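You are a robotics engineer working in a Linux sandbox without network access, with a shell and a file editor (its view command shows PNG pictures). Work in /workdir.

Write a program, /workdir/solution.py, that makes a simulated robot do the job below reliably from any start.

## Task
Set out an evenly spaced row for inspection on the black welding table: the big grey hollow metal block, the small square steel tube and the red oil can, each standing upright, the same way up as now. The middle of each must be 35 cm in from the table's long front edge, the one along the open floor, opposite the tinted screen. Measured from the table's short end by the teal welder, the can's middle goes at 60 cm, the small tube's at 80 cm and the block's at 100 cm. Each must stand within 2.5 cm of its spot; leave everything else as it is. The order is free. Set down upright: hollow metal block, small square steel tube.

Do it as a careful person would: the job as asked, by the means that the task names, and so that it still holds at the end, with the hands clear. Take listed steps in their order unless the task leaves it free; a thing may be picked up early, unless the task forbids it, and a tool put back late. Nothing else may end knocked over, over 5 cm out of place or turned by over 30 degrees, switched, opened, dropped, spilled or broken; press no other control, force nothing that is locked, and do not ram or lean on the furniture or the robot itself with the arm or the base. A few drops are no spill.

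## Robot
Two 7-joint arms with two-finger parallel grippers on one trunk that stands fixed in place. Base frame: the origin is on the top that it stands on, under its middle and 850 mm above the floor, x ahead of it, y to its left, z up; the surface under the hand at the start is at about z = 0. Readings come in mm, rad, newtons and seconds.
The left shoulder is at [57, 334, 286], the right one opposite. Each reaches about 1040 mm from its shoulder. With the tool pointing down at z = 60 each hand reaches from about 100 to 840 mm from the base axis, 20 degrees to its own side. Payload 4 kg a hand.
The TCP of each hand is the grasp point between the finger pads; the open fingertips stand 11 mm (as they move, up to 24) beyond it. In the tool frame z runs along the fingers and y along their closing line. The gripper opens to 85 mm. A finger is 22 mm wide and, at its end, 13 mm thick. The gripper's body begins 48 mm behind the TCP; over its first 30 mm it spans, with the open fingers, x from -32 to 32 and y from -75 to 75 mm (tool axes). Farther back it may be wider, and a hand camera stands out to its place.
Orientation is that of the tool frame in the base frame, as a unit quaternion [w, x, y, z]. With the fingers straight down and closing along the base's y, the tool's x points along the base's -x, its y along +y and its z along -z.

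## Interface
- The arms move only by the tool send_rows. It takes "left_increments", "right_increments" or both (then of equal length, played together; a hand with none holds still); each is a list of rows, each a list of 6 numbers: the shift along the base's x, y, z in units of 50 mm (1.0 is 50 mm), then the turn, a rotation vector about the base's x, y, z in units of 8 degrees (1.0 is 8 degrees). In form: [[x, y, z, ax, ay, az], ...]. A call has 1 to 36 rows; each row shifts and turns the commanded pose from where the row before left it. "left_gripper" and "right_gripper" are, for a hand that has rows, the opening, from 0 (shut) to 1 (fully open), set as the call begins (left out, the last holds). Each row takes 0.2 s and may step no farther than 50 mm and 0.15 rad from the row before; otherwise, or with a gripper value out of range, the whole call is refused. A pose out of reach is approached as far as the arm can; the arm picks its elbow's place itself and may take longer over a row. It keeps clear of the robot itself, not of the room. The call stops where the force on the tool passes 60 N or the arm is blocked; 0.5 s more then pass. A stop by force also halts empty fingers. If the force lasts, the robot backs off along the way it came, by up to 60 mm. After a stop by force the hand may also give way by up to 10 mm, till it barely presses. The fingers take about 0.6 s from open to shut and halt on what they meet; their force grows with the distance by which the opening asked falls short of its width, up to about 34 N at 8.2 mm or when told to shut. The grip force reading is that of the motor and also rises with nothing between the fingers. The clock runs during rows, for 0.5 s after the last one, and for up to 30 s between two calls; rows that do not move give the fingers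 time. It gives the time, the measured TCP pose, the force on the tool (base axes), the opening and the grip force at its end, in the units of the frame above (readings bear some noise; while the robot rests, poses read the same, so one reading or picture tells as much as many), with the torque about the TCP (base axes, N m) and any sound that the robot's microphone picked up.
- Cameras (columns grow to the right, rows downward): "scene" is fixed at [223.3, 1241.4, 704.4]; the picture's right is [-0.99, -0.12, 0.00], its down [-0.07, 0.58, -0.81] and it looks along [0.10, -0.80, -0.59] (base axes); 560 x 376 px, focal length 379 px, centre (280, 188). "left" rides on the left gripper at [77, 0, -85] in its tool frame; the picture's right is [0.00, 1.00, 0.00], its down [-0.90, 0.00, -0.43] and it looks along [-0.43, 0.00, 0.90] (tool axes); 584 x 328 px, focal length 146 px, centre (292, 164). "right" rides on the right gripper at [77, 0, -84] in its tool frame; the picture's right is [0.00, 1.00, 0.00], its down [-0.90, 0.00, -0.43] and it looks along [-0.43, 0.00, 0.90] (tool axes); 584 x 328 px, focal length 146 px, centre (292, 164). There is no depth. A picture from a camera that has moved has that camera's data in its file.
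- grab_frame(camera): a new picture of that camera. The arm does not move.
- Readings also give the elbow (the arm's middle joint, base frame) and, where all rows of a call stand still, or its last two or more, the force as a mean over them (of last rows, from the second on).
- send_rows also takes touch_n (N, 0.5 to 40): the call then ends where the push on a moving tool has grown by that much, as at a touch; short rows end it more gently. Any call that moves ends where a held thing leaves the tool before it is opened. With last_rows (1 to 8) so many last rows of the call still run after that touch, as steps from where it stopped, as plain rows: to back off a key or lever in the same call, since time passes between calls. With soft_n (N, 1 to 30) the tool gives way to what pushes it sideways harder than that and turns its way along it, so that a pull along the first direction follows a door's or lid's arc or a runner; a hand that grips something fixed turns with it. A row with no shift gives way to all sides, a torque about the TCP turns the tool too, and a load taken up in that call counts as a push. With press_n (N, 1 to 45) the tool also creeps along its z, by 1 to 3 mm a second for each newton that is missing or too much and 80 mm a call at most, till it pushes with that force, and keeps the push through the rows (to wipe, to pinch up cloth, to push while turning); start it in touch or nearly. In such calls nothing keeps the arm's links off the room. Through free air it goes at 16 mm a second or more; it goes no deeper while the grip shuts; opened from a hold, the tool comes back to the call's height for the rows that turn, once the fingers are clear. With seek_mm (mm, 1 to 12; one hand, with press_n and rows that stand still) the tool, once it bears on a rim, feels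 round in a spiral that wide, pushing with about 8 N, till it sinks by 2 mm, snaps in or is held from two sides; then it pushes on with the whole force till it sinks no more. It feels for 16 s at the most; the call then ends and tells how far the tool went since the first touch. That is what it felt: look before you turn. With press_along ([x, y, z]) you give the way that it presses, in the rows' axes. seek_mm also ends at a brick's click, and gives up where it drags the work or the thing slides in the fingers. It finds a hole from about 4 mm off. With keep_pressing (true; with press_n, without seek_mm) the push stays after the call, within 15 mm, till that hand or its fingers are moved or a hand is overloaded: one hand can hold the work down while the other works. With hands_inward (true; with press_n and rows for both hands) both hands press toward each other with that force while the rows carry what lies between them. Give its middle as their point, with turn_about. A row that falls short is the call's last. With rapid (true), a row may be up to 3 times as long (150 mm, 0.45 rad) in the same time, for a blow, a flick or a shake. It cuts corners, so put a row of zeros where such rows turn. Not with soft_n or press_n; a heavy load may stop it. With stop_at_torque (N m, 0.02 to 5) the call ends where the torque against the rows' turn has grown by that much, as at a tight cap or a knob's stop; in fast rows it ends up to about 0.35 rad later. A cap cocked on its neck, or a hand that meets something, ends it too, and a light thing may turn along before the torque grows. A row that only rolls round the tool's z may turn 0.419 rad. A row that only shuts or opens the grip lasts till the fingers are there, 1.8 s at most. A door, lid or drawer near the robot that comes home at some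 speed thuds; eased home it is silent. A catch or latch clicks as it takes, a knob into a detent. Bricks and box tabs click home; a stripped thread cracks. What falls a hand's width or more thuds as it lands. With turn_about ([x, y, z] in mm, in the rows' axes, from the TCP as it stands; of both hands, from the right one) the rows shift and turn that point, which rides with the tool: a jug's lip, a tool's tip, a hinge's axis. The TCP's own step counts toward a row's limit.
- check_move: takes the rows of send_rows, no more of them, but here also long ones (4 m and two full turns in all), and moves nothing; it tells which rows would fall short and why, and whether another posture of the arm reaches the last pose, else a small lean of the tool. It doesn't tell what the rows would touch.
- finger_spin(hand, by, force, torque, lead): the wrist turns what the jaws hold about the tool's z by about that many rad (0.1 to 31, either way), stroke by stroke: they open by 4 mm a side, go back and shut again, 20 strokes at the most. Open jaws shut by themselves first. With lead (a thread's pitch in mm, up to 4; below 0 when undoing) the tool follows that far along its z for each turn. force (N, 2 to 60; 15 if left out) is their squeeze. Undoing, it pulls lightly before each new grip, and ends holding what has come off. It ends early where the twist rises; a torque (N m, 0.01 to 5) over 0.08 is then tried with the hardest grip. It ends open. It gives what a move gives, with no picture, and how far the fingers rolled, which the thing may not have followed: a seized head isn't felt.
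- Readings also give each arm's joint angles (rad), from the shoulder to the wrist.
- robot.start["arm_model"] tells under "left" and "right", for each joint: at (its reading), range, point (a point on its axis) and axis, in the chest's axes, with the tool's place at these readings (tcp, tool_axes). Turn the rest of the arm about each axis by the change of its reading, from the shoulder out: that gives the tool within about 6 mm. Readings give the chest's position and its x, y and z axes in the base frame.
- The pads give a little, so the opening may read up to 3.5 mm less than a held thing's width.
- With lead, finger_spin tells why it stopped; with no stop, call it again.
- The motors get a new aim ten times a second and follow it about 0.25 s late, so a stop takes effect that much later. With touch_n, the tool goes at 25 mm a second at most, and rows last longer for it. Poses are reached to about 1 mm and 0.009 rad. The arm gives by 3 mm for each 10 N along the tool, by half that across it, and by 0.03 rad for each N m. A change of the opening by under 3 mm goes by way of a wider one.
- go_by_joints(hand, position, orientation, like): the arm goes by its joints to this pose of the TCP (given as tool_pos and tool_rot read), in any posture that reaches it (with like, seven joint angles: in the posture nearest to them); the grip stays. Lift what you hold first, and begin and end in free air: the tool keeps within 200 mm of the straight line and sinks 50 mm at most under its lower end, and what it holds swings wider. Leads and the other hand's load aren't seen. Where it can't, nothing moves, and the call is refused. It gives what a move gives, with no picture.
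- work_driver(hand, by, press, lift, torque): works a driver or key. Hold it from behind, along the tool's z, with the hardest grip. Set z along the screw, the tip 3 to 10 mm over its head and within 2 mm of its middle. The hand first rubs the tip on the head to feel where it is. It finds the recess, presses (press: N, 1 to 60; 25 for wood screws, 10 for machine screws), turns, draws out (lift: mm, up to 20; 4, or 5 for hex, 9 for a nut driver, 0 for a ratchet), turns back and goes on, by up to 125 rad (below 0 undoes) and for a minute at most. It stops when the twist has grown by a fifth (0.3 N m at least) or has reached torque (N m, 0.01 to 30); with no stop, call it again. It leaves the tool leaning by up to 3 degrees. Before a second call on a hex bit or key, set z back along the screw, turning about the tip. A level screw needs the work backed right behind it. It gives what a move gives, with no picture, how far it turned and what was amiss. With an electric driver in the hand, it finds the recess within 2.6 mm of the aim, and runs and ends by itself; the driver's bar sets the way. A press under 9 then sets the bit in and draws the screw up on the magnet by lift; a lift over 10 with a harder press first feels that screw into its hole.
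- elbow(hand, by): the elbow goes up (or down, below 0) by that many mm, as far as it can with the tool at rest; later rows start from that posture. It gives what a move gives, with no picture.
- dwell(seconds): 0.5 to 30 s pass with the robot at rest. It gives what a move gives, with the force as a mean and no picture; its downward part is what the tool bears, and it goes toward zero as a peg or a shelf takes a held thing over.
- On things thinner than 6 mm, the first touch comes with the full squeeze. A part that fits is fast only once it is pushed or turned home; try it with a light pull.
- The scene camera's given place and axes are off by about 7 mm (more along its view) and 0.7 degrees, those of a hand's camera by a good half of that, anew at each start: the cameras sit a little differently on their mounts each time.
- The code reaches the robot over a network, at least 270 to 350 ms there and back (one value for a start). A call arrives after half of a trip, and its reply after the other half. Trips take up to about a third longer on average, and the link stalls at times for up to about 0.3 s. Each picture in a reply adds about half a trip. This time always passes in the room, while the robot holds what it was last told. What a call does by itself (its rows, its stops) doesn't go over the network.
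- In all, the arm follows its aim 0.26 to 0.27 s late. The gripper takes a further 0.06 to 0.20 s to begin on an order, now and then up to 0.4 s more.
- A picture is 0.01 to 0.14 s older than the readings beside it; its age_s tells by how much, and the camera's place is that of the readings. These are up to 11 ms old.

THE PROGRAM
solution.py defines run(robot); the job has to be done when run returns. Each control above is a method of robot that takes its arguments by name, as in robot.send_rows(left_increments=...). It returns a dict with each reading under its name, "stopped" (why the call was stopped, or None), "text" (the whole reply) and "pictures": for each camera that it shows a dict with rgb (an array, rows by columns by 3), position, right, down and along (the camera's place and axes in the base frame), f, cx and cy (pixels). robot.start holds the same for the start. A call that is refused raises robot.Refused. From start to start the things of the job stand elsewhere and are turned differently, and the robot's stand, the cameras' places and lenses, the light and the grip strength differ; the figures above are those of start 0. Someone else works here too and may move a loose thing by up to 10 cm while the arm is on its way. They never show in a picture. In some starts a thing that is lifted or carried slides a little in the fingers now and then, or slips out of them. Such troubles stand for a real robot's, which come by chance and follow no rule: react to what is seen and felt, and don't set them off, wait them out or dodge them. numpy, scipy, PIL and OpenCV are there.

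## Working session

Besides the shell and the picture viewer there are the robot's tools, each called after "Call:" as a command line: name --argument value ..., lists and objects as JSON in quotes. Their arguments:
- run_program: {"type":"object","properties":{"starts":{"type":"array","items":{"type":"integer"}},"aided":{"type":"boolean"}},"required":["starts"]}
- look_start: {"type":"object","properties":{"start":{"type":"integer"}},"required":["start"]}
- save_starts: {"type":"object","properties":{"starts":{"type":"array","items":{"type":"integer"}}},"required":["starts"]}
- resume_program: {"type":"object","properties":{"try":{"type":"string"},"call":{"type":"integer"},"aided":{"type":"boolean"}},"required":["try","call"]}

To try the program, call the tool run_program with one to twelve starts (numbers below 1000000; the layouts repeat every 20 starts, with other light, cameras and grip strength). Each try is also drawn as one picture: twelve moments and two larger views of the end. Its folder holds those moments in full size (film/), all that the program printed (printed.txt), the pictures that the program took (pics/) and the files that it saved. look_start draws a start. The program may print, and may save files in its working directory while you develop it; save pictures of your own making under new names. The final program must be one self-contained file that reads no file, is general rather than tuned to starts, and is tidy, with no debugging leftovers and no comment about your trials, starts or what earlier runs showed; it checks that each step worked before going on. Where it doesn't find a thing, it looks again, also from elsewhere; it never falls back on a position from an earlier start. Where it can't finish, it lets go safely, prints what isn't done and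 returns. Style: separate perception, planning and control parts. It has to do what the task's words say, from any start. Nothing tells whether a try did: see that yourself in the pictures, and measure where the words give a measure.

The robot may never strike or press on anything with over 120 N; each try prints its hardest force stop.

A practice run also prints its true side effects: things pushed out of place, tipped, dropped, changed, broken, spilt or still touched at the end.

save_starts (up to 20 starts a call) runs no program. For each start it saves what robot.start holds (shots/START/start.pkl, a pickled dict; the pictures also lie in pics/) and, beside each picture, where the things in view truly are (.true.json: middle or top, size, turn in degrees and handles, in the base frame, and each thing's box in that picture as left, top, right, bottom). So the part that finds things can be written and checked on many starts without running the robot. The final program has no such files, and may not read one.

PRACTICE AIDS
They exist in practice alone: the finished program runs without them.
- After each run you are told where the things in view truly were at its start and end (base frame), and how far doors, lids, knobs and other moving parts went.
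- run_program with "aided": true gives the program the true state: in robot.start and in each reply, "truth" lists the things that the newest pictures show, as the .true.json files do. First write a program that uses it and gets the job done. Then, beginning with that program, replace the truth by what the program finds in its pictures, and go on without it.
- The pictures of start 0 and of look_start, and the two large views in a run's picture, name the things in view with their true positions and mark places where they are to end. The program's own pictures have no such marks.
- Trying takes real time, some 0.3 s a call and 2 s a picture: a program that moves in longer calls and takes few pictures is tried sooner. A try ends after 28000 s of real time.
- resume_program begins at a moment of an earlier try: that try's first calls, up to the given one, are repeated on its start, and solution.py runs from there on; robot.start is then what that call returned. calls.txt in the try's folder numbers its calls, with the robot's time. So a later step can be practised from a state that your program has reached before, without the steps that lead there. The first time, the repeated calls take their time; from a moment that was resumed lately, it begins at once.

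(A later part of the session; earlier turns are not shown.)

```bash
cd /workdir && cat dev/p_ctrl.py dev/p_job.py dev/p_exp.py dev/p_debug.py
```

```text
# ======================================================================================
# Control
# ======================================================================================

class Setback(Exception):
    """A step did not work out; the job looks again and goes on from what it sees."""


class Arm:
    """Moves one arm and keeps its latest readings."""
    ROW_TIME = 0.2
    ROWS_PER_CALL = 36

    def __init__(self, robot, name):
        self.robot, self.name, self.reading = robot, name, robot.start
        self.reach = Reach(name, robot.start["arm_model"][name], np.array(robot.start["chest position"]))
        self.mount = np.zeros(6)
        self.parked = self.cramped = False

    def read(self, what):
        return np.array(self.reading[f"{self.name}_{what}"], float)

    @property
    def axes(self):
        return Rotation.from_quat(np.roll(self.read("tool_rot"), -1)).as_matrix()

    @property
    def pose(self):
        axes = self.axes
        yaw = np.degrees(np.arctan2(-axes[0, 1], axes[1, 1]))
        lean = np.degrees(np.arctan2(axes[:2, 2] @ heading(yaw), -axes[2, 2]))
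        roll = np.degrees(self.read("joint angles")[6])
        return self.reach.unwound(Pose(self.read("tool_pos"), yaw, lean), roll)

    @property
    def opening(self):
        return float(self.read("opening"))

    def look(self):
        picture = self.robot.grab_frame(camera=self.name)["pictures"][self.name]
        return View(picture, self.read("tool_pos"), self.axes, self.opening).corrected(self.mount)

    def rows_through(self, poses):
        rows, pos, axes = [], self.read("tool_pos"), self.axes
        for pose in poses:
            turn = Rotation.from_matrix(pose.axes @ axes.T).as_rotvec(degrees=True)
            rows.append([*((pose.pos - pos) / 50).tolist(), *(turn / 8).tolist()])
            pos, axes = pose.pos, pose.axes
        return rows

    def send(self, rows, **options):
        """Play the rows; gives the reason if they were stopped."""
        for first in range(0, len(rows), self.ROWS_PER_CALL):
            part = {f"{self.name}_increments": rows[first:first + self.ROWS_PER_CALL]}
            self.reading = self.robot.send_rows(**part, **options)
            if self.reading["stopped"]:
                return self.reading["stopped"]
        return None

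    def can_reach(self, poses):
        stages, last = [], self.pose
        for pose in poses:
            stages += [last.toward(pose, share) for share in (1 / 3, 2 / 3, 1)]
            last = pose
        reply = self.robot.check_move(**{f"{self.name}_increments": self.rows_through(stages)})
        return "every row is in reach" in reply["text"]

    def move(self, goal, speed=200):
        """Go straight to a pose, starting and ending gently."""
        start = self.pose
        turn = np.hypot(goal.yaw - start.yaw, goal.lean - start.lean)
        seconds = max(np.linalg.norm(goal.pos - start.pos) / speed, turn / min(38, 0.3 * speed))
        count = int(np.ceil(seconds / self.ROW_TIME)) + 3
        steps = np.minimum(np.minimum(np.arange(1, count + 1), np.arange(count, 0, -1)), 3)
        shares = np.cumsum(steps) / steps.sum()
        self.parked = False
        stopped = self.send(self.rows_through([start.toward(goal, share) for share in shares]))
        if stopped:
            raise Setback(f"the {self.name} arm was stopped: {stopped}")
        end = self.pose
        if np.linalg.norm(end.pos - goal.pos) > 8 or abs(wrap(end.yaw - goal.yaw)) > 4:
            self.cramped = True
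            raise Setback(f"the {self.name} arm fell short of its aim")

    def settle(self, goal, within):
        """Correct what is left of the error in a pose."""
        for _ in range(3):
            pose = self.pose
            if np.linalg.norm(pose.pos[:2] - goal.pos[:2]) < within and abs(pose.yaw - goal.yaw) < within:
                break
            self.move(goal, speed=100)

    def lower(self, z, touch):
        """Go straight down to a height; gives the reason if something stopped that."""
        drop = self.pose.pos[2] - z
        count = int(np.ceil(abs(drop) / 5)) + 1
        stopped = self.send([[0, 0, -drop / count / 50, 0, 0, 0]] * count, touch_n=touch)
        if not stopped and self.pose.pos[2] > z + 6:
            self.cramped = True
            raise Setback(f"the {self.name} arm did not get down far enough")
        return stopped

    def rise(self, z):
        if self.pose.pos[2] < z - 3:
            self.move(self.pose.at(z=z), speed=120)

    def take_posture(self, sideways):
        """Bring the elbow upright and the wrist into the bend for pointing down or sideways."""
        self.rise(TRAVEL_HEIGHT + 40)
        pose, joints = self.reach.staging(sideways)
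        orientation = np.roll(Rotation.from_matrix(pose.axes).as_quat(), 1)
        self.parked = self.cramped = False
        try:
            self.reading = self.robot.go_by_joints(hand=self.name, position=pose.pos.tolist(),
                                                   orientation=orientation.tolist(), like=joints)
        except self.robot.Refused:
            self.move(self.reach.staging(self.pose.is_sideways)[0])
        if np.linalg.norm(self.pose.pos - pose.pos) > 10:
            self.move(pose)

    def travel(self, goal):
        """Go to a pose over the top of all that stands on the table."""
        goal = self.reach.unwound(goal)
        if self.cramped or goal.is_sideways != self.pose.is_sideways:
            self.take_posture(goal.is_sideways)
        self.rise(TRAVEL_HEIGHT)
        self.move(goal.at(z=max(goal.pos[2], TRAVEL_HEIGHT)))
        if goal.pos[2] < TRAVEL_HEIGHT:
            self.move(goal, speed=120)

    def grip(self, opening):
        self.send([[0] * 6], **{f"{self.name}_gripper": opening / FULL_OPENING})

    def open_to(self, opening):
        if abs(self.opening - opening) > 2:
            self.grip(opening)

    def holds(self, kind):
        return kind.width - 5 < self.opening < kind.width + 4 and self.read("grip_force") > 6

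    def park(self):
        """Go out of the other arm's way."""
        if not self.parked:
            side = self.reach.side
            self.travel(Pose(at_height(self.reach.shoulder[:2] + [330, side * 270], 330), side * 90))
            self.parked = True



# ======================================================================================
# The steps of the job
# ======================================================================================

# Looks from above, each as hand, (x, y, z) and yaw. Those at the table also name the edges
# that they should show; the ones after the first few are taken only if there is need.
TABLE_LOOKS = (("right", (350, -280, 250), -35, ()), ("right", (330, -330, 250), -125, ()),
               ("right", (300, -400, 250), -215, ()), ("right", (130, -600, 340), -135, (FRONT, END)),
               ("right", (60, -680, 340), -160, (FRONT, END)), ("right", (20, -660, 340), -200, (FRONT, END)),
               ("left", (330, 150, 250), 0, ()), ("left", (230, 100, 340), 90, (FRONT,)),
               ("left", (330, 100, 250), 180, ()), ("left", (350, 150, 250), 270, ()),
               ("left", (200, 560, 340), 120, (FRONT,)), ("right", (200, -620, 340), -200, (END,)),
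               ("right", (-40, -600, 340), -220, (FRONT, END)), ("right", (100, -720, 340), -250, (END,)))
NEEDED_TABLE_LOOKS = 10
THING_LOOKS = (("left", (470, 100, 340), 180), ("left", (300, 50, 340), 180), ("left", (200, -20, 340), 180),
               ("left", (350, -130, 340), 90), ("left", (400, 250, 340), 90), ("left", (330, 50, 340), 20),
               ("right", (450, -250, 340), -90), ("left", (550, 350, 340), 180), ("right", (330, -200, 340), -180))
GOOD_ENOUGH = 11        # from its spot, as the cameras measure it
TRIES_PER_THING = 8
MOST_STEPS = 40


class Job:
    def __init__(self, robot):
        self.robot = robot
        self.arms = {name: Arm(robot, name) for name in SIDES}
        self.table = self.planner = None
        self.things = {}
        self.tries = dict.fromkeys(KINDS, 0)

    def use(self, name):
        """One arm, with the other out of its way."""
        for other in self.arms.values():
            if other.name != name:
                other.park()
        return self.arms[name]

    def others(self, kind):
        return [thing for thing in self.things.values() if thing.kind != kind]

    # ---- looking ---------------------------------------------------------------------

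    def look_from(self, name, place, yaw):
        arm = self.use(name)
        arm.travel(Pose(np.array(place, float), yaw))
        return arm.look()

    def measure_table(self):
        """Calibrate the hand cameras on the table's holes, and find its front edge and short end."""
        looks = []
        for name, place, yaw, sides in TABLE_LOOKS:
            looks.append((name, self.look_from(name, place, yaw), sides))
            if len(looks) < NEEDED_TABLE_LOOKS:
                continue
            calibration = fit_mounts([look[:2] for look in looks])
            mounts = calibration or dict.fromkeys(SIDES, np.zeros(6))
            edges = [(side, find_table_edge(view.corrected(mounts[hand]), side))
                     for hand, view, sides in looks for side in sides]
            self.table = fit_table([(side, points) for side, points in edges if points is not None])
            if self.table and calibration:
                break
        if self.table is None:
            raise Setback("the table's edges were not found")
        for name, arm in self.arms.items():
            arm.mount = mounts[name]
        self.planner = Planner(self.table, {name: arm.reach for name, arm in self.arms.items()})

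    def note(self, view, kind, middle, reach):
        """Look for a thing in a view, and remember it if it is there."""
        thing = find_upright(view, kind, middle, reach)
        if thing:
            self.things[kind] = thing

    def note_others(self, view, kind):
        for other in self.others(kind):
            if view.shows(at_height(other.xy, other.top)):
                self.note(view, other.kind, other.xy, 120)

    def survey(self):
        """Look from one place after another until all things have been seen."""
        for look in THING_LOOKS:
            missing = [kind for kind in KINDS if kind not in self.things]
            if not missing:
                return
            view = self.look_from(*look)
            for kind in missing:
                self.note(view, kind, view.position[:2], 420)

    def sight(self, view, thing, leeway):
        """Measure a thing from close by; it has to be about where it was seen last."""
        kind = thing.kind
        seen = find_upright(view, kind, thing.xy, 130, thing)
        if seen is None:
            del self.things[kind]
            raise Setback(f"the {kind.name} is not where it was")
        self.things[kind] = seen
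        if np.linalg.norm(seen.xy - thing.xy) > leeway:
            raise Setback(f"the {kind.name} has been moved")
        return seen

    # ---- one transfer ----------------------------------------------------------------

    def choose_transfer(self, thing, spot):
        """The best plan that its arm really reaches, starting from a relaxed posture."""
        ready = None
        for plan in self.planner.transfers(thing, spot, self.others(thing.kind)):
            arm = self.use(plan.hand)
            if arm is not ready:
                arm.take_posture(plan.grasp.is_sideways)
                ready = arm
            if arm.can_reach([plan.grasp.at(z=TRAVEL_HEIGHT), plan.grasp, *plan.route, plan.place]):
                return arm, plan
        raise Setback(f"no hand can bring the {thing.kind.name} to its spot")

    def approach(self, arm, thing, grasp):
        """Bring the open fingers down round a thing, looking again at each stage."""
        kind = thing.kind
        play = (opening_for(kind) - kind.width) / 2

        def aimed(z, back=0):
            yaw = grasp.yaw + (0 if kind.is_round else wrap(thing.yaw - grasp.yaw, 90))
            return grip_pose(thing.xy + back * heading(yaw), z, yaw, grasp.lean)

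        arm.open_to(opening_for(kind))
        arm.travel(aimed(thing.top + 75, back=80 if grasp.is_sideways else 0))
        view = arm.look()
        self.note_others(view, kind)
        thing = self.sight(view, thing, leeway=25)
        arm.move(aimed(thing.top + 32), speed=80)
        thing = self.sight(arm.look(), thing, leeway=12)
        arm.settle(aimed(arm.pose.pos[2]), within=play / 3)
        self.feel_down(arm, kind, thing.top - (20 if grasp.is_sideways else 0))
        self.sight(arm.look(), thing, leeway=8)
        self.feel_down(arm, kind, thing.top - kind.grip_depth)

    def feel_down(self, arm, kind, z):
        if arm.lower(z, touch=4):
            raise Setback(f"the fingers met something on their way down to the {kind.name}")

    def check_hold(self, arm, kind):
        if not arm.holds(kind):
            raise Setback(f"the {kind.name} slipped out")

    def carry(self, arm, kind, pose):
        arm.move(pose, speed=90)
        self.check_hold(arm, kind)

    def set_down(self, arm, kind):
        """Lower a held thing until it stands; it may hang lower than it was gripped."""
        lowest = max(kind.height - kind.grip_depth - 12, 26)
        for _ in range(4):
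            before = arm.pose.pos[2]
            stopped = arm.lower(lowest, touch=4)
            self.check_hold(arm, kind)
            if not stopped or before - arm.pose.pos[2] < 2.5:
                return

    def deliver(self, arm, kind, place):
        """Lift the held thing and stand it on its spot or, if the arm cannot, where it came from."""
        route = plan_carry(kind, arm.pose, place, arm.reach, self.planner.posts(self.others(kind)))
        if route is None:
            raise Setback(f"there is no free way for the {kind.name}")
        passed = []
        try:
            for pose in route:
                self.carry(arm, kind, pose)
                passed.append(pose)
            self.set_down(arm, kind)
        except Setback:
            if arm.holds(kind):
                for pose in reversed(passed):
                    self.carry(arm, kind, pose)
                self.set_down(arm, kind)
            raise

    def let_go(self, arm, kind):
        """Open the fingers and take the hand straight up."""
        arm.open_to(opening_for(kind))
        arm.rise(TRAVEL_HEIGHT)
        arm.open_to(FULL_OPENING)

    def transfer(self, thing, spot):
        kind = thing.kind
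        arm, plan = self.choose_transfer(thing, spot)
        try:
            self.approach(arm, thing, plan.grasp)
            del self.things[kind]
            arm.grip(kind.width - 13)
            if not arm.holds(kind):
                raise Setback(f"the fingers did not close on the {kind.name}")
            self.deliver(arm, kind, plan.place)
        finally:
            self.let_go(arm, kind)
            if kind not in self.things:
                self.note(arm.look(), kind, arm.pose.pos[:2], 150)

    # ---- the whole row ---------------------------------------------------------------

    def misplaced(self):
        return [kind for kind in KINDS if kind not in self.things
                or np.linalg.norm(self.things[kind].xy - self.table.spot(kind.from_end)) > GOOD_ENOUGH]

    def next_move(self):
        waiting = [kind for kind in self.misplaced() if kind in self.things and self.tries[kind] < TRIES_PER_THING]
        return self.planner.next_move(waiting, self.things)

    def inspect(self):
        """Forget what was seen and measure each thing afresh from above its spot."""
        self.things = {}
        for kind in KINDS[::-1]:
            spot = self.table.spot(kind.from_end)
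            self.note(self.look_from("left", at_height(spot + [20, 0], 320), 150), kind, spot, 120)
        self.survey()

    def step(self):
        """Move one thing or, if there is none to move, inspect the row. False once that finds no work."""
        if self.table is None:
            self.measure_table()
        self.survey()
        move = self.next_move()
        if move is None:
            self.inspect()
            return self.next_move() is not None
        kind, spot = move
        self.tries[kind] += 1
        self.transfer(self.things[kind], spot)
        return True

    def work(self):
        for _ in range(MOST_STEPS):
            try:
                if not self.step():
                    return
            except (Setback, self.robot.Refused) as setback:
                print(f"Looking again: {setback}.")

    def report(self):
        for kind in KINDS:
            if kind not in self.things:
                print(f"NOT DONE: the {kind.name} was not seen standing upright.")
                continue
            off = np.linalg.norm(self.things[kind].xy - self.table.spot(kind.from_end))
            print(f"{'Done' if off < 20 else 'NOT DONE'}: the {kind.name} stands {off:.0f} mm from its spot.")


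def run(robot):
    job = Job(robot)
    job.work()
    job.report()

# ---- experiment: drop the block near the plate's edge on its first carry ----
_deliver=Job.deliver
_done=[]
def _d2(self,arm,kind,place):
    if kind is BLOCK and not _done:
        _done.append(1)
        p=arm.pose; k=int(round(abs(self.robot.start['left_tool_pos'][0])*10))%3
        self.carry(arm,kind,p.at(z=p.pos[2]+45))
        self.carry(arm,kind,replace(p,yaw=p.yaw+(0,25,-12)[k]).at(p.pos[:2]+[(-86,-100,-110)[k],-20],p.pos[2]+42))
        arm.grip(85); raise Setback('EXPERIMENT drop %d'%k)
    return _deliver(self,arm,kind,place)
Job.deliver=_d2
TRIES_PER_THING=3

# ---- debug wrapper (development only) ----
import pickle as _pk, sys as _sys, time as _time
_run=run
_N={'penetrating oil can':'can','small square tube':'tube','hollow metal block':'block'}
np.set_printoptions(suppress=True,precision=1,linewidth=200)
class _Spy:
    def __init__(s,r):
        s._r=r; s.start=r.start; s.Refused=r.Refused; s.f=open('trace.txt','w'); s.last=r.start; s.views=[]; s.n=0; s.hand={'left':r.start,'right':r.start}
    def p(s,*a): print(*a,file=s.f); s.f.flush()
    def __getattr__(s,k):
        def call(**kw):
            r=getattr(s._r,k)(**kw); s.n+=1
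            who=[f.f_code.co_name for f in (_sys._getframe(i) for i in range(1,5))]
            if k=='grab_frame':
                c=kw['camera']; tr={_N[t['name']]:t for t in (r.get('truth') or []) if t['name'] in _N}
                s.views.append(dict(n=s.n,cam=c,pic=r['pictures'][c],reading={a:b for a,b in s.last.items() if a.startswith(c)},truth=tr,who=who))
                s.p(s.n,'LOOK',c,who[1:3],' '.join(f"{n}{[int(v) for v in t['centre']]}y{t['yaw']:.0f}t{t['tilt']}" for n,t in tr.items()))
            elif k=='check_move': s.p(s.n,'CHECK',r['text'][:200])
            else:
                s.last=r; h='left' if 'left_increments' in kw or kw.get('hand')=='left' else 'right'
                a=Rotation.from_quat(np.roll(r[h+'_tool_rot'],-1)).as_matrix(); y=np.degrees(np.arctan2(-a[0,1],a[1,1]))
                snd=[l for l in r['text'].split('\n') if 'sound' in l or 'heard' in l]
                s.p(s.n,f"{r['time_s']}",h[0],'<'.join(who[1:4]),r[h+'_tool_pos'],f"y{y:.0f} l{np.degrees(np.arctan2(a[:2,2]@heading(y),-a[2,2])):.0f}",'op',r[h+'_opening'],r[h+'_grip_force'],'Fz',r[h+'_contact_force'][2],'q',np.array(r[h+'_joint angles']),(r['stopped'] or '')[:110],*snd)
            return r
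        return call
def run(robot):
    spy=_Spy(robot); g=globals()
    fu=g['find_upright']; ft=g['fit_table']
    def fu2(view,kind,middle,reach,*a):
        t=fu(view,kind,middle,reach,*a); spy.p('     find',kind.name,reach,None if t is None else (t.xy,round(float(t.top),1),round(float(t.yaw),1),round(float(t.score),2))); return t
    def ft2(e):
        t=ft(e); spy.p('     table',t and (t.corner,round(float(t.yaw),2)),[(int(o),len(p),p.mean(0).round().tolist()) for o,p in e]); return t
    fm=g['fit_mounts']
    def fm2(l):
        m=fm(l); spy.p('     mounts',m); return m
    g['fit_mounts']=fm2; g['find_upright']=fu2; g['fit_table']=ft2
    pr=print
    def pr2(*a,**k):
        pr(*a,**k)
        if 'file' not in k: pr('#####',*a,file=spy.f)
    g['print']=pr2
    try: _run(spy)
    finally: _pk.dump(spy.views,open('views.pkl','wb')); spy.f.close()
```

Call:
run_program --starts '[1,2,6,18]' --aided true

```text
start 1: the program ran to its end; ended at 276 s after 120 calls; force stops 0; side effects: none; picture: runs/011_start1/film.png
truly, at the start (base frame, mm): hollow metal block middle [543.0, 241.0, 56.0], turned -90.0 degrees; welding table middle top [250.0, 360.0, 0.0], turned -90.0 degrees; small square tube middle [226.0, 85.0, 30.0], turned 71.0 degrees; penetrating oil can middle [389.0, -79.0, 81.0], turned -1.0 degrees; welding table tool side top [520.0, -440.0, 0.0], turned -90.0 degrees; lid middle [389.0, -79.0, 153.0], turned -1.0 degrees; gas nozzle middle [463.0, -178.0, 27.0], turned -30.0 degrees; steel base plate middle [544.0, 242.0, 4.0], turned -90.0 degrees; knurled fixture pin middle [500.0, 350.0, 9.0], turned -19.0 degrees; flat fixture stop middle [657.0, -142.0, 6.0], turned -84.0 degrees; flat fixture stop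 middle [500.0, 377.0, 6.0], turned -90.0 degrees; knurled fixture pin middle [650.0, 200.0, 9.0], turned 55.0 degrees; knurled fixture pin middle [500.0, 400.0, 9.0], turned -90.0 degrees; knurled fixture pin middle [650.0, 250.0, 9.0], turned -16.0 degrees; flat fixture stop middle [650.0, 227.0, 6.0], turned -90.0 degrees; knurled fixture pin middle [600.0, 350.0, 9.0], turned 18.0 degrees
truly, at the end (base frame, mm): hollow metal block middle [448.0, 220.0, 54.0], turned -89.0 degrees; welding table middle top [250.0, 360.0, 0.0], turned -90.0 degrees; small square tube middle [226.0, -21.0, 30.0], turned 90.0 degrees; penetrating oil can middle [226.0, -223.0, 81.0], turned 0.0 degrees; welding table tool side top [520.0, -440.0, 0.0], turned -90.0 degrees; torch trigger middle [389.0, -485.0, 53.0], slid to -0.0 (shut 0.0, open 3.0); welding torch middle [499.0, -383.0, 27.0], turned -30.0 degrees; wire brush middle [210.0, -600.0, 20.0], turned -85.0 degrees; steel base plate middle [544.0, 242.0, 4.0], turned -90.0 degrees; knurled fixture pin middle [650.0, 200.0, 9.0], turned 55.0 degrees; flat fixture stop middle [650.0, 227.0, 6.0], turned -90.0 degrees; knurled fixture pin middle [650.0, 250.0, 9.0], turned -16.0 degrees; knurled fixture pin middle [500.0, 350.0, 9.0], turned -19.0 degrees; gas nozzle middle [463.0, -178.0, 27.0], turned -30.0 degrees; knurled fixture pin middle [600.0, 350.0, 9.0], turned 18.0 degrees; flat fixture stop middle [500.0, 377.0, 6.0], turned -90.0 degrees
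truly, parts that move: torch trigger slides from 0 (shut) to 3 (open) mm: -0 at the start, -0 to -0 on the way, -0 at the end; anti-spatter spray bottle trigger turns from 0 (shut) to 20 (open) degrees: -0 at the start, -0 to -0 on the way, -0 at the end
Looking again: the small square tube is not where it was.
Looking again: EXPERIMENT drop 0.
Looking again: the hollow metal block is not where it was.
Looking again: the hollow metal block is not where it was.
Done: the oil can stands 0 mm from its spot.
Done: the small square tube stands 2 mm from its spot.
NOT DONE: the hollow metal block stands 218 mm from its spot.

start 2: the program ran to its end; ended at 308 s after 129 calls; force stops 0; side effects: none; picture: runs/011_start2/film.png
truly, at the start (base frame, mm): hollow metal block middle [543.0, 241.0, 56.0], turned -90.0 degrees; welding table middle top [250.0, 360.0, 0.0], turned -90.0 degrees; small square tube middle [342.0, 55.0, 30.0], turned -173.0 degrees; penetrating oil can middle [337.0, -77.0, 81.0], turned 85.0 degrees; welding table tool side top [520.0, -440.0, 0.0], turned -90.0 degrees; lid middle [337.0, -77.0, 153.0], turned 85.0 degrees; knurled fixture pin middle [500.0, 350.0, 9.0], turned -19.0 degrees; knurled fixture pin middle [500.0, 400.0, 9.0], turned -90.0 degrees; knurled fixture pin middle [600.0, 350.0, 9.0], turned 18.0 degrees; flat fixture stop middle [500.0, 377.0, 6.0], turned -90.0 degrees; knurled fixture pin middle [600.0, 400.0, 9.0], turned -53.0 degrees; flat fixture stop middle [600.0, 377.0, 6.0], turned -90.0 degrees; steel base plate middle [544.0, 242.0, 4.0], turned -90.0 degrees; knurled fixture pin middle [650.0, 250.0, 9.0], turned -16.0 degrees; gas nozzle middle [463.0, -178.0, 27.0],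 turned -30.0 degrees; flat fixture stop middle [650.0, 227.0, 6.0], turned -90.0 degrees
truly, at the end (base frame, mm): hollow metal block middle [423.0, 226.0, 53.0], turned -60.0 degrees; welding table middle top [250.0, 360.0, 0.0], turned -90.0 degrees; small square tube middle [224.0, -27.0, 30.0], turned -180.0 degrees; penetrating oil can middle [229.0, -227.0, 81.0], turned 55.0 degrees; welding table tool side top [520.0, -440.0, 0.0], turned -90.0 degrees; torch trigger middle [389.0, -485.0, 53.0], slid to -0.0 (shut 0.0, open 3.0); welding torch middle [499.0, -383.0, 27.0], turned -30.0 degrees; wire brush middle [210.0, -600.0, 20.0], turned -85.0 degrees; steel base plate middle [544.0, 242.0, 4.0], turned -90.0 degrees; knurled fixture pin middle [650.0, 200.0, 9.0], turned 55.0 degrees; flat fixture stop middle [650.0, 227.0, 6.0], turned -90.0 degrees; knurled fixture pin middle [650.0, 250.0, 9.0], turned -16.0 degrees; knurled fixture pin middle [500.0, 350.0, 9.0], turned -19.0 degrees; gas nozzle middle [463.0, -178.0, 27.0], turned -30.0 degrees; knurled fixture pin middle [600.0, 350.0, 9.0], turned 18.0 degrees; flat fixture stop middle [500.0, 377.0, 6.0], turned -90.0 degrees
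truly, parts that move: torch trigger slides from 0 (shut) to 3 (open) mm: -0 at the start, -0 to -0 on the way, -0 at the end; anti-spatter spray bottle trigger turns from 0 (shut) to 20 (open) degrees: -0 at the start, -0 to -0 on the way, -0 at the end
Looking again: the small square tube has been moved.
Looking again: EXPERIMENT drop 1.
Looking again: the hollow metal block is not where it was.
Looking again: the hollow metal block is not where it was.
Done: the oil can stands 2 mm from its spot.
Done: the small square tube stands 2 mm from its spot.
NOT DONE: the hollow metal block stands 199 mm from its spot.

start 6: the program ran to its end; ended at 296 s after 119 calls; force stops 0; side effects: none; picture: runs/011_start6/film.png
truly, at the start (base frame, mm): hollow metal block middle [542.0, 241.0, 56.0], turned -90.0 degrees; welding table middle top [250.0, 360.0, 0.0], turned -90.0 degrees; small square tube middle [312.0, 52.0, 30.0], turned 80.0 degrees; penetrating oil can middle [396.0, -72.0, 81.0], turned -100.0 degrees; welding table tool side top [520.0, -440.0, 0.0], turned -90.0 degrees; lid middle [396.0, -72.0, 153.0], turned -100.0 degrees; gas nozzle middle [463.0, -178.0, 27.0], turned -30.0 degrees; knurled fixture pin middle [500.0, 350.0, 9.0], turned -19.0 degrees; steel base plate middle [544.0, 242.0, 4.0], turned -90.0 degrees; flat fixture stop middle [500.0, 378.0, 6.0], turned -90.0 degrees; knurled fixture pin middle [500.0, 400.0, 9.0], turned -90.0 degrees; knurled fixture pin middle [600.0, 350.0, 9.0], turned 18.0 degrees; flat fixture stop middle [657.0, -142.0, 6.0], turned -84.0 degrees; flat fixture stop middle [600.0, 378.0, 6.0], turned -90.0 degrees; knurled fixture pin middle [650.0, 250.0, 9.0], turned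 -16.0 degrees; knurled fixture pin middle [600.0, 400.0, 9.0], turned -53.0 degrees
truly, at the end (base frame, mm): hollow metal block middle [225.0, 178.0, 48.0], turned -90.0 degrees; welding table middle top [250.0, 360.0, 0.0], turned -90.0 degrees; small square tube middle [224.0, -21.0, 30.0], turned 90.0 degrees; penetrating oil can middle [225.0, -223.0, 81.0], turned -112.0 degrees; welding table tool side top [520.0, -440.0, 0.0], turned -90.0 degrees; lid middle [225.0, -223.0, 153.0], turned -112.0 degrees; torch trigger middle [389.0, -485.0, 53.0], slid to -0.0 (shut 0.0, open 3.0); welding torch middle [499.0, -383.0, 27.0], turned -30.0 degrees; wire brush middle [210.0, -600.0, 20.0], turned -85.0 degrees; gas nozzle middle [463.0, -178.0, 27.0], turned -30.0 degrees
truly, parts that move: torch trigger slides from 0 (shut) to 3 (open) mm: -0 at the start, -0 to -0 on the way, -0 at the end; anti-spatter spray bottle trigger turns from 0 (shut) to 20 (open) degrees: -0 at the start, -0 to -0 on the way, -0 at the end
Looking again: the small square tube has been moved.
Looking again: EXPERIMENT drop 2.
Done: the oil can stands 3 mm from its spot.
Done: the small square tube stands 3 mm from its spot.
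Done: the hollow metal block stands 2 mm from its spot.

start 18: the program ran to its end; ended at 275 s after 110 calls; force stops 0; side effects: none; picture: runs/011_start18/film.png
truly, at the start (base frame, mm): hollow metal block middle [543.0, 241.0, 56.0], turned -90.0 degrees; welding table middle top [250.0, 360.0, 0.0], turned -90.0 degrees; small square tube middle [315.0, 4.0, 30.0], turned 170.0 degrees; penetrating oil can middle [330.0, -110.0, 81.0], turned -90.0 degrees; welding table tool side top [520.0, -440.0, 0.0], turned -90.0 degrees; lid middle [330.0, -110.0, 153.0], turned -90.0 degrees; gas nozzle middle [463.0, -178.0, 27.0], turned -30.0 degrees; flat fixture stop middle [657.0, -142.0, 6.0], turned -84.0 degrees; steel base plate middle [544.0, 242.0, 4.0], turned -90.0 degrees; welding torch middle [499.0, -383.0, 27.0], turned -30.0 degrees; knurled fixture pin middle [500.0, 350.0, 9.0], turned -19.0 degrees; knurled fixture pin middle [650.0, 200.0, 9.0], turned 55.0 degrees; knurled fixture pin middle [650.0, 250.0, 9.0], turned -16.0 degrees; flat fixture stop middle [650.0, 227.0, 6.0], turned -90.0 degrees; flat fixture stop middle [500.0, 377.0, 6.0], turned -90.0 degrees; torch trigger middle [389.0, -485.0, 53.0], slid to -0.0 (shut 0.0, open 3.0)
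truly, at the end (base frame, mm): hollow metal block middle [429.0, 241.0, 53.0], turned -79.0 degrees; welding table middle top [250.0, 360.0, 0.0], turned -90.0 degrees; small square tube middle [225.0, -22.0, 30.0], turned -180.0 degrees; penetrating oil can middle [228.0, -222.0, 81.0], turned -90.0 degrees; welding table tool side top [520.0, -440.0, 0.0], turned -90.0 degrees; torch trigger middle [389.0, -485.0, 53.0], slid to -0.0 (shut 0.0, open 3.0); welding torch middle [499.0, -383.0, 27.0], turned -30.0 degrees; wire brush middle [210.0, -600.0, 20.0], turned -85.0 degrees; steel base plate middle [544.0, 242.0, 4.0], turned -90.0 degrees; knurled fixture pin middle [650.0, 200.0, 9.0], turned 55.0 degrees; flat fixture stop middle [650.0, 227.0, 6.0], turned -90.0 degrees; knurled fixture pin middle [650.0, 250.0, 9.0], turned -16.0 degrees; knurled fixture pin middle [500.0, 350.0, 9.0], turned -19.0 degrees; gas nozzle middle [463.0, -178.0, 27.0], turned -30.0 degrees; knurled fixture pin middle [600.0, 350.0, 9.0], turned 18.0 degrees; flat fixture stop middle [500.0, 377.0, 6.0], turned -90.0 degrees
truly, parts that move: torch trigger slides from 0 (shut) to 3 (open) mm: -0 at the start, -0 to -0 on the way, -0 at the end; anti-spatter spray bottle trigger turns from 0 (shut) to 20 (open) degrees: -0 at the start, -0 to -0 on the way, -0 at the end
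Looking again: EXPERIMENT drop 2.
Looking again: the hollow metal block is not where it was.
Looking again: the hollow metal block is not where it was.
Done: the oil can stands 3 mm from its spot.
Done: the small square tube stands 3 mm from its spot.
NOT DONE: the hollow metal block stands 207 mm from its spot.
```

```bash
cd /workdir && cat dev/brief.py dev/show.py dev/reg.py dev/t_close.py; for r in 1 2 18; do echo == $r; grep -n -A14 "EXPERIMENT" runs/011_start$r/trace.txt | cut -c1-220; grep -B6 "not where it was" runs/011_start$r/trace.txt | cut -c1-220 | tail -16; done
```

```text
import sys,re
f=sys.argv[1]; a=int(sys.argv[2]) if len(sys.argv)>2 else 0; b=int(sys.argv[3]) if len(sys.argv)>3 else 9999
n=0; last=None
for l in open(f+'/trace.txt'):
    m=re.match(r'(\d+) ',l)
    if m: n=int(m.group(1))
    if not a<=n<=b: continue
    l=l.rstrip().replace('send<','').replace('array','').replace("['look', ",'[').replace('small square ','').replace('hollow metal ','').replace('oil ','')
    if 'LOOK' in l:
        h,t=l.split(']',1)
        l=h+']'+(t if t!=last else ''); last=t
    l=re.sub(r' q \[[^\]]*\]','',l); l=re.sub(r'stopped in row \d+ \(\w+ hand\): ','STOP ',l); l=re.sub(r'; the commanded.*?(?=heard|$)',' ',l)
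    l=l.replace('the force on the tool changed by as much as was asked','touch'); l=re.sub(r'(\d)\.\d(?=[,\]])',r'\1',l) if 'find' not in l else l
    print(l[:200])
import sys; sys.path.insert(0,'/workdir/dev')
from util import *
ims=[]
for a in sys.argv[1:]:
    r,ns=a.split(':'); V={v['n']:v for v in pickle.load(open(f'/workdir/runs/{r}/views.pkl','rb'))}
    for n in ns.split(','):
        im=cv2.resize(V[int(n)]['pic']['rgb'],None,fx=1.2,fy=1.2,interpolation=cv2.INTER_CUBIC); cv2.putText(im,f'{r[-7:]} {n}',(5,385),0,0.6,(0,255,0),2); ims.append(im)
tile(ims,2,'/workdir/dev/a.png')
import sys,time; sys.path.insert(0,'/workdir/dev'); sys.path.insert(0,'/workdir')
from util import *
import solution as S
from solution import *
np.set_printoptions(suppress=True,precision=1,linewidth=200)
K={'tube':TUBE,'block':BLOCK,'can':CAN}
def mk(v):
    r=v['reading']; c=v['cam']
    ax=Rotation.from_quat(np.roll(r[c+'_tool_rot'],-1)).as_matrix()
    return S.View(v['pic'],np.array(r[c+'_tool_pos']),ax,r[c+'_opening'])
def views(r,n=8):
    V=pickle.load(open(f'/workdir/runs/{r}/views.pkl','rb'))
    L=[]
    for v in V:
        if 'look_from' in v['who'] and len(L)<n: L.append(v)
    m=fit_mounts([(v['cam'],mk(v)) for v in L])
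    for v in V: v['view']=mk(v).corrected(m[v['cam']])
    return {v['n']:v for v in V},m
def maskpic(w):
    u,v=np.meshgrid(np.arange(584),np.arange(328)); rays=at_height((np.stack([u,v],-1)-w.centre)/w.f,1.0)@w.axes
    return w.shows(w.position+400*rays)
from reg import *
from multiprocessing import Pool
def one(r):
    V,m=views(r,int(os.environ.get('NCAL',8))); out=[]; seen=set()
    for n,v in V.items():
        w=v['view']
        for nm,t in v['truth'].items():
            k=K[nm]; xy=np.array(t['centre'][:2],float); top=t['foot_top_z'][0]+k.height
            d=np.linalg.norm(xy-w.tool_pos[:2])
            if t['tilt']>2 or d>(40 if nm!='can' else 110) or w.tool_pos[2]-top<-30: continue
            key=(v['cam'],nm,tuple((xy/15).round()),round(w.tool_pos[2]/15))
            if key in seen: continue
            seen.add(key)
            G=Thing(k,xy+[2,-2],top+1.5*(not k.is_round),t['yaw']); f=find_upright(w,k,xy+[3,-4],130,G); g=f
            out.append((r,n,v['cam'][0],nm,int(w.tool_pos[2]-top),None if f is None else np.r_[f.xy-xy,f.top-top,100*f.score],None if g is None else np.r_[g.xy-xy,100*g.score]))
    return out
with Pool(2) as P: R=sum(P.map(one,sys.argv[1:]),[])
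for nm in K:
  for lo,hi in ((-99,12),(12,50),(50,100),(100,999)):
    Q=[q for q in R if q[3]==nm and lo<=q[4]<hi]; E=np.array([q[5] for q in Q if q[5] is not None])
    if len(E): print(nm,lo,hi,len(E),'/',len(Q),'mean',E[:,:3].mean(0),'rms',np.sqrt((E[:,:3]**2).mean(0)),'max',abs(E[:,:2]).max().round(1),'scores',np.sort(E[:,3])[:5].round())
for q in R:
    if q[5] is None or q[6] is None or abs(q[5][:2]).max()>3.5: print(q)
== 1
92:##### Looking again: EXPERIMENT drop 0.
93-74 168.2 l send<move<rise [457.2, 218.5, 279.9] y90 l20 op 85.0 0.0 Fz -1.0 q [ 0.5  0.4 -0.1  1.5  0.3  1.4  1. ] 
94-75 172.1 l take_posture<choose_transfer<transfer [381.9, 59.8, 300.1] y140 l0 op 85.0 0.0 Fz 0.0 q [ 0.7  0.3 -0.   1.5  0.   1.3 -0. ] 
95-76 CHECK every row is in reach
96-77 175.3 l send<move<travel [441.0, 220.6, 239.9] y-176 l20 op 85.0 0.2 Fz 0.9 q [ 0.3  0.5  0.2  1.5 -0.2  1.5 -0.2] 
97-78 177.4 l send<move<travel [440.8, 219.1, 173.8] y-176 l20 op 85.0 0.0 Fz 0.0 q [ 0.3  0.6  0.2  1.6 -0.2  1.3 -0.1] 
98-79 LOOK left ['look', 'approach'] block[448, 220, 54]y-89t9 tube[226, -21, 30]y90t0 can[389, -79, 81]y-1t0
99-     find oil can 120 (array([387.7, -84.9]), 176.0, 0.0, 0.59)
100-     find hollow metal block 130 None
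101-80 181.5 l send<move<rise [441.1, 219.6, 241.0] y-176 l20 op 85.0 0.0 Fz -0.3 q [ 0.3  0.5  0.2  1.5 -0.2  1.5 -0.2] 
102-81 LOOK left ['look', 'transfer'] block[448, 220, 54]y-89t9 tube[226, -21, 30]y90t0 can[389, -79, 81]y-1t0
103-     find hollow metal block 150 None
104-##### Looking again: the hollow metal block is not where it was.
105-82 185.5 l send<move<travel [470.2, 99.8, 339.2] y180 l0 op 85.0 0.1 Fz -0.3 q [ 0.6  0.4  0.2  1.3 -0.1  1.5 -0.5] 
106-83 LOOK left ['look', 'look_from'] block[448, 220, 54]y-89t9 tube[226, -21, 30]y90t0 can[389, -79, 81]y-1t0
--
79 LOOK left ['look', 'approach'] block[448, 220, 54]y-89t9 tube[226, -21, 30]y90t0 can[389, -79, 81]y-1t0
     find oil can 120 (array([387.7, -84.9]), 176.0, 0.0, 0.59)
     find hollow metal block 130 None
80 181.5 l send<move<rise [441.1, 219.6, 241.0] y-176 l20 op 85.0 0.0 Fz -0.3 q [ 0.3  0.5  0.2  1.5 -0.2  1.5 -0.2] 
81 LOOK left ['look', 'transfer'] block[448, 220, 54]y-89t9 tube[226, -21, 30]y90t0 can[389, -79, 81]y-1t0
     find hollow metal block 150 None
##### Looking again: the hollow metal block is not where it was.
--
88 LOOK left ['look', 'approach'] block[448, 220, 54]y-89t9 tube[226, -21, 30]y90t0 can[389, -79, 81]y-1t0
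     find oil can 120 (array([388.6, -84.1]), 176.0, 0.0, 0.6)
     find hollow metal block 130 None
89 201.1 l send<move<rise [437.2, 222.9, 240.3] y-176 l20 op 85.0 0.1 Fz -0.1 q [ 0.3  0.5  0.2  1.5 -0.2  1.5 -0.2] 
90 LOOK left ['look', 'transfer'] block[448, 220, 54]y-89t9 tube[226, -21, 30]y90t0 can[389, -79, 81]y-1t0
     find hollow metal block 150 None
##### Looking again: the hollow metal block is not where it was.
== 2
119:##### Looking again: EXPERIMENT drop 1.
120-96 232.1 l send<move<travel [390.3, 600.6, 329.9] y90 l-0 op 85.1 0.1 Fz 0.8 q [-0.5  0.3  0.3  1.5 -0.1  1.4  2.3] 
121-97 240.0 r take_posture<choose_transfer<transfer [381.3, -60.1, 299.7] y-140 l0 op 85.2 0.2 Fz 0.3 q [ 0.7  0.3  0.   1.6 -0.   1.3  0. ] 
122-98 CHECK every row is in reach
123-99 243.6 r send<move<travel [416.6, 226.1, 240.4] y-149 l-10 op 85.2 0.1 Fz 0.7 q [ 1.1  0.8  0.   0.9  0.1  1.3 -0.5] 
124-100 245.6 r send<move<travel [416.4, 227.9, 174.2] y-149 l-10 op 85.2 0.1 Fz -0.2 q [ 1.1  0.8  0.   1.   0.1  1.1 -0.5] 
125-101 LOOK right ['look', 'approach'] block[423, 226, 53]y-60t5 tube[224, -27, 30]y-180t0 can[229, -227, 81]y55t0
126-     find hollow metal block 130 (array([418.2, 223.9]), 97.8, 29.4, 0.26)
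127-102 249.1 r send<move<approach [419.6, 224.4, 129.9] y-150 l-10 op 85.2 0.1 Fz 0.1 q [ 1.1  0.9  0.   1.1  0.1  1.  -0.5] 
128-103 LOOK right ['look', 'approach'] block[423, 226, 53]y-60t5 tube[224, -27, 30]y-180t0 can[229, -227, 81]y55t0
129-     find hollow metal block 130 (array([417.6, 223.9]), 98.6, 29.8, 0.23)
130-104 252.0 r send<move<settle [417.2, 223.6, 130.5] y-150 l-10 op 85.2 0.1 Fz -0.3 q [ 1.1  0.9  0.   1.1  0.1  1.  -0.5] 
131-105 254.4 r send<lower<feel_down [416.8, 223.7, 97.7] y-150 l-10 op 85.2 0.0 Fz 0.1 q [ 1.1  0.9  0.   1.1  0.1  1.  -0.5] 
132-106 LOOK right ['look', 'approach'] block[423, 226, 53]y-60t5 tube[224, -27, 30]y-180t0 can[229, -227, 81]y55t0
133-     find hollow metal block 130 None
105 254.4 r send<lower<feel_down [416.8, 223.7, 97.7] y-150 l-10 op 85.2 0.0 Fz 0.1 q [ 1.1  0.9  0.   1.1  0.1  1.  -0.5] 
106 LOOK right ['look', 'approach'] block[423, 226, 53]y-60t5 tube[224, -27, 30]y-180t0 can[229, -227, 81]y55t0
     find hollow metal block 130 None
107 258.6 r send<move<rise [416.3, 224.0, 241.0] y-150 l-10 op 85.2 0.0 Fz 0.4 q [ 1.1  0.8  0.   0.9  0.1  1.3 -0.5] 
108 LOOK right ['look', 'transfer'] block[423, 226, 53]y-60t5 tube[224, -27, 30]y-180t0 can[229, -227, 81]y55t0
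     find hollow metal block 150 (array([417.9, 224.4]), 97.5, 30.4, 0.38)
##### Looking again: the hollow metal block is not where it was.
--
117 279.7 r send<lower<feel_down [417.4, 224.2, 100.0] y-151 l-10 op 85.2 0.0 Fz 0.6 q [ 1.   0.9  0.   1.1  0.1  1.  -0.6] 
118 LOOK right ['look', 'approach'] block[423, 226, 53]y-60t5 tube[224, -27, 30]y-180t0 can[229, -227, 81]y55t0
     find hollow metal block 130 None
119 283.8 r send<move<rise [418.0, 224.7, 239.9] y-151 l-10 op 85.2 0.1 Fz 0.1 q [ 1.   0.8  0.   0.9  0.1  1.3 -0.5] 
120 LOOK right ['look', 'transfer'] block[423, 226, 53]y-60t5 tube[224, -27, 30]y-180t0 can[229, -227, 81]y55t0
     find hollow metal block 150 (array([418.4, 224.6]), 97.9, 29.9, 0.4)
##### Looking again: the hollow metal block is not where it was.
== 18
79:##### Looking again: EXPERIMENT drop 2.
80-65 170.0 l send<move<rise [431.5, 221.7, 280.5] y79 l20 op 85.2 0.0 Fz 0.7 q [ 0.5  0.3 -0.1  1.7  0.4  1.3  1.1] 
81-66 176.6 l take_posture<choose_transfer<transfer [596.8, -120.2, 400.5] y140 l-80 op 85.2 0.1 Fz -0.4 q [ 0.7  0.4 -0.   1.9 -0.  -0.6  0. ] 
82-67 CHECK every row is in reach
83-68 181.4 l send<move<travel [387.5, -51.9, 249.4] y45 l-80 op 85.2 0.0 Fz 0.8 q [ 0.1  1.  -0.3  1.4  2.2 -1.6 -0.8] 
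84-69 LOOK left ['look', 'approach'] block[429, 241, 53]y-79t6 tube[225, -22, 30]y-180t0 can[330, -110, 81]y-90t0
85-     find oil can 130 (array([ 326.3, -111. ]), 176.0, 0.0, 0.77)
86-70 184.9 l send<move<approach [328.4, -107.7, 208.7] y45 l-80 op 85.2 0.1 Fz -0.9 q [ 0.2  1.  -0.3  1.5  2.1 -1.4 -0.7] 
87-71 LOOK left ['look', 'approach'] block[429, 241, 53]y-79t6 tube[225, -22, 30]y-180t0 can[330, -110, 81]y-90t0
88-     find oil can 130 (array([ 328.7, -110.1]), 176.0, 0.0, 0.85)
89-72 189.2 l send<lower<feel_down [329.3, -107.8, 155.7] y45 l-80 op 85.2 0.0 Fz -0.2 q [ 0.2  1.1 -0.3  1.5  2.2 -1.4 -0.6] 
90-73 LOOK left ['look', 'approach'] block[429, 241, 53]y-79t6 tube[225, -22, 30]y-180t0 can[330, -110, 81]y-90t0
91-     find oil can 130 (array([ 328.8, -110.3]), 176.0, 0.0, 0.72)
92-74 194.4 l send<lower<feel_down [329.1, -108.1, 73.3] y45 l-80 op 85.2 0.0 Fz -0.1 q [ 0.3  1.3 -0.3  1.4  2.2 -1.4 -0.5] 
93-75 196.0 l send<grip<transfer [329.4, -107.9, 73.7] y45 l-80 op 65.1 44.0 Fz 0.5 q [ 0.3  1.3 -0.3  1.4  2.2 -1.4 -0.5] 
89 231.0 l send<move<approach [422.3, 243.6, 132.0] y103 l20 op 85.4 0.1 Fz -0.1 q [ 0.4  0.5 -0.   1.8  0.3  1.   0.7] 
90 LOOK left ['look', 'approach'] block[429, 241, 53]y-79t6 tube[225, -22, 30]y-180t0 can[228, -222, 81]y-90t0
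     find hollow metal block 130 None
91 234.9 l send<move<rise [422.6, 243.3, 241.0] y103 l20 op 85.4 0.1 Fz 0.1 q [ 0.4  0.4 -0.   1.7  0.3  1.3  0.8] 
92 LOOK left ['look', 'transfer'] block[429, 241, 53]y-79t6 tube[225, -22, 30]y-180t0 can[228, -222, 81]y-90t0
     find hollow metal block 150 (array([423.8, 243.7]), 99.4, 12.4, 0.34)
##### Looking again: the hollow metal block is not where it was.
--
97 248.1 l send<move<travel [423.3, 243.4, 173.6] y-168 l20 op 85.4 0.1 Fz -0.5 q [ 0.3  0.5  0.2  1.7 -0.2  1.3 -0.2] 
98 LOOK left ['look', 'approach'] block[429, 241, 53]y-79t6 tube[225, -22, 30]y-180t0 can[228, -222, 81]y-90t0
     find hollow metal block 130 None
99 251.9 l send<move<rise [423.8, 243.3, 240.4] y-168 l20 op 85.4 0.0 Fz -0.1 q [ 0.3  0.5  0.2  1.6 -0.2  1.5 -0.2] 
100 LOOK left ['look', 'transfer'] block[429, 241, 53]y-79t6 tube[225, -22, 30]y-180t0 can[228, -222, 81]y-90t0
     find hollow metal block 150 None
##### Looking again: the hollow metal block is not where it was.
```

```bash
cd /workdir && python3 dev/show.py 011_start1:79,81 011_start2:103,106 011_start18:90,92
```

```text
(no output)
```

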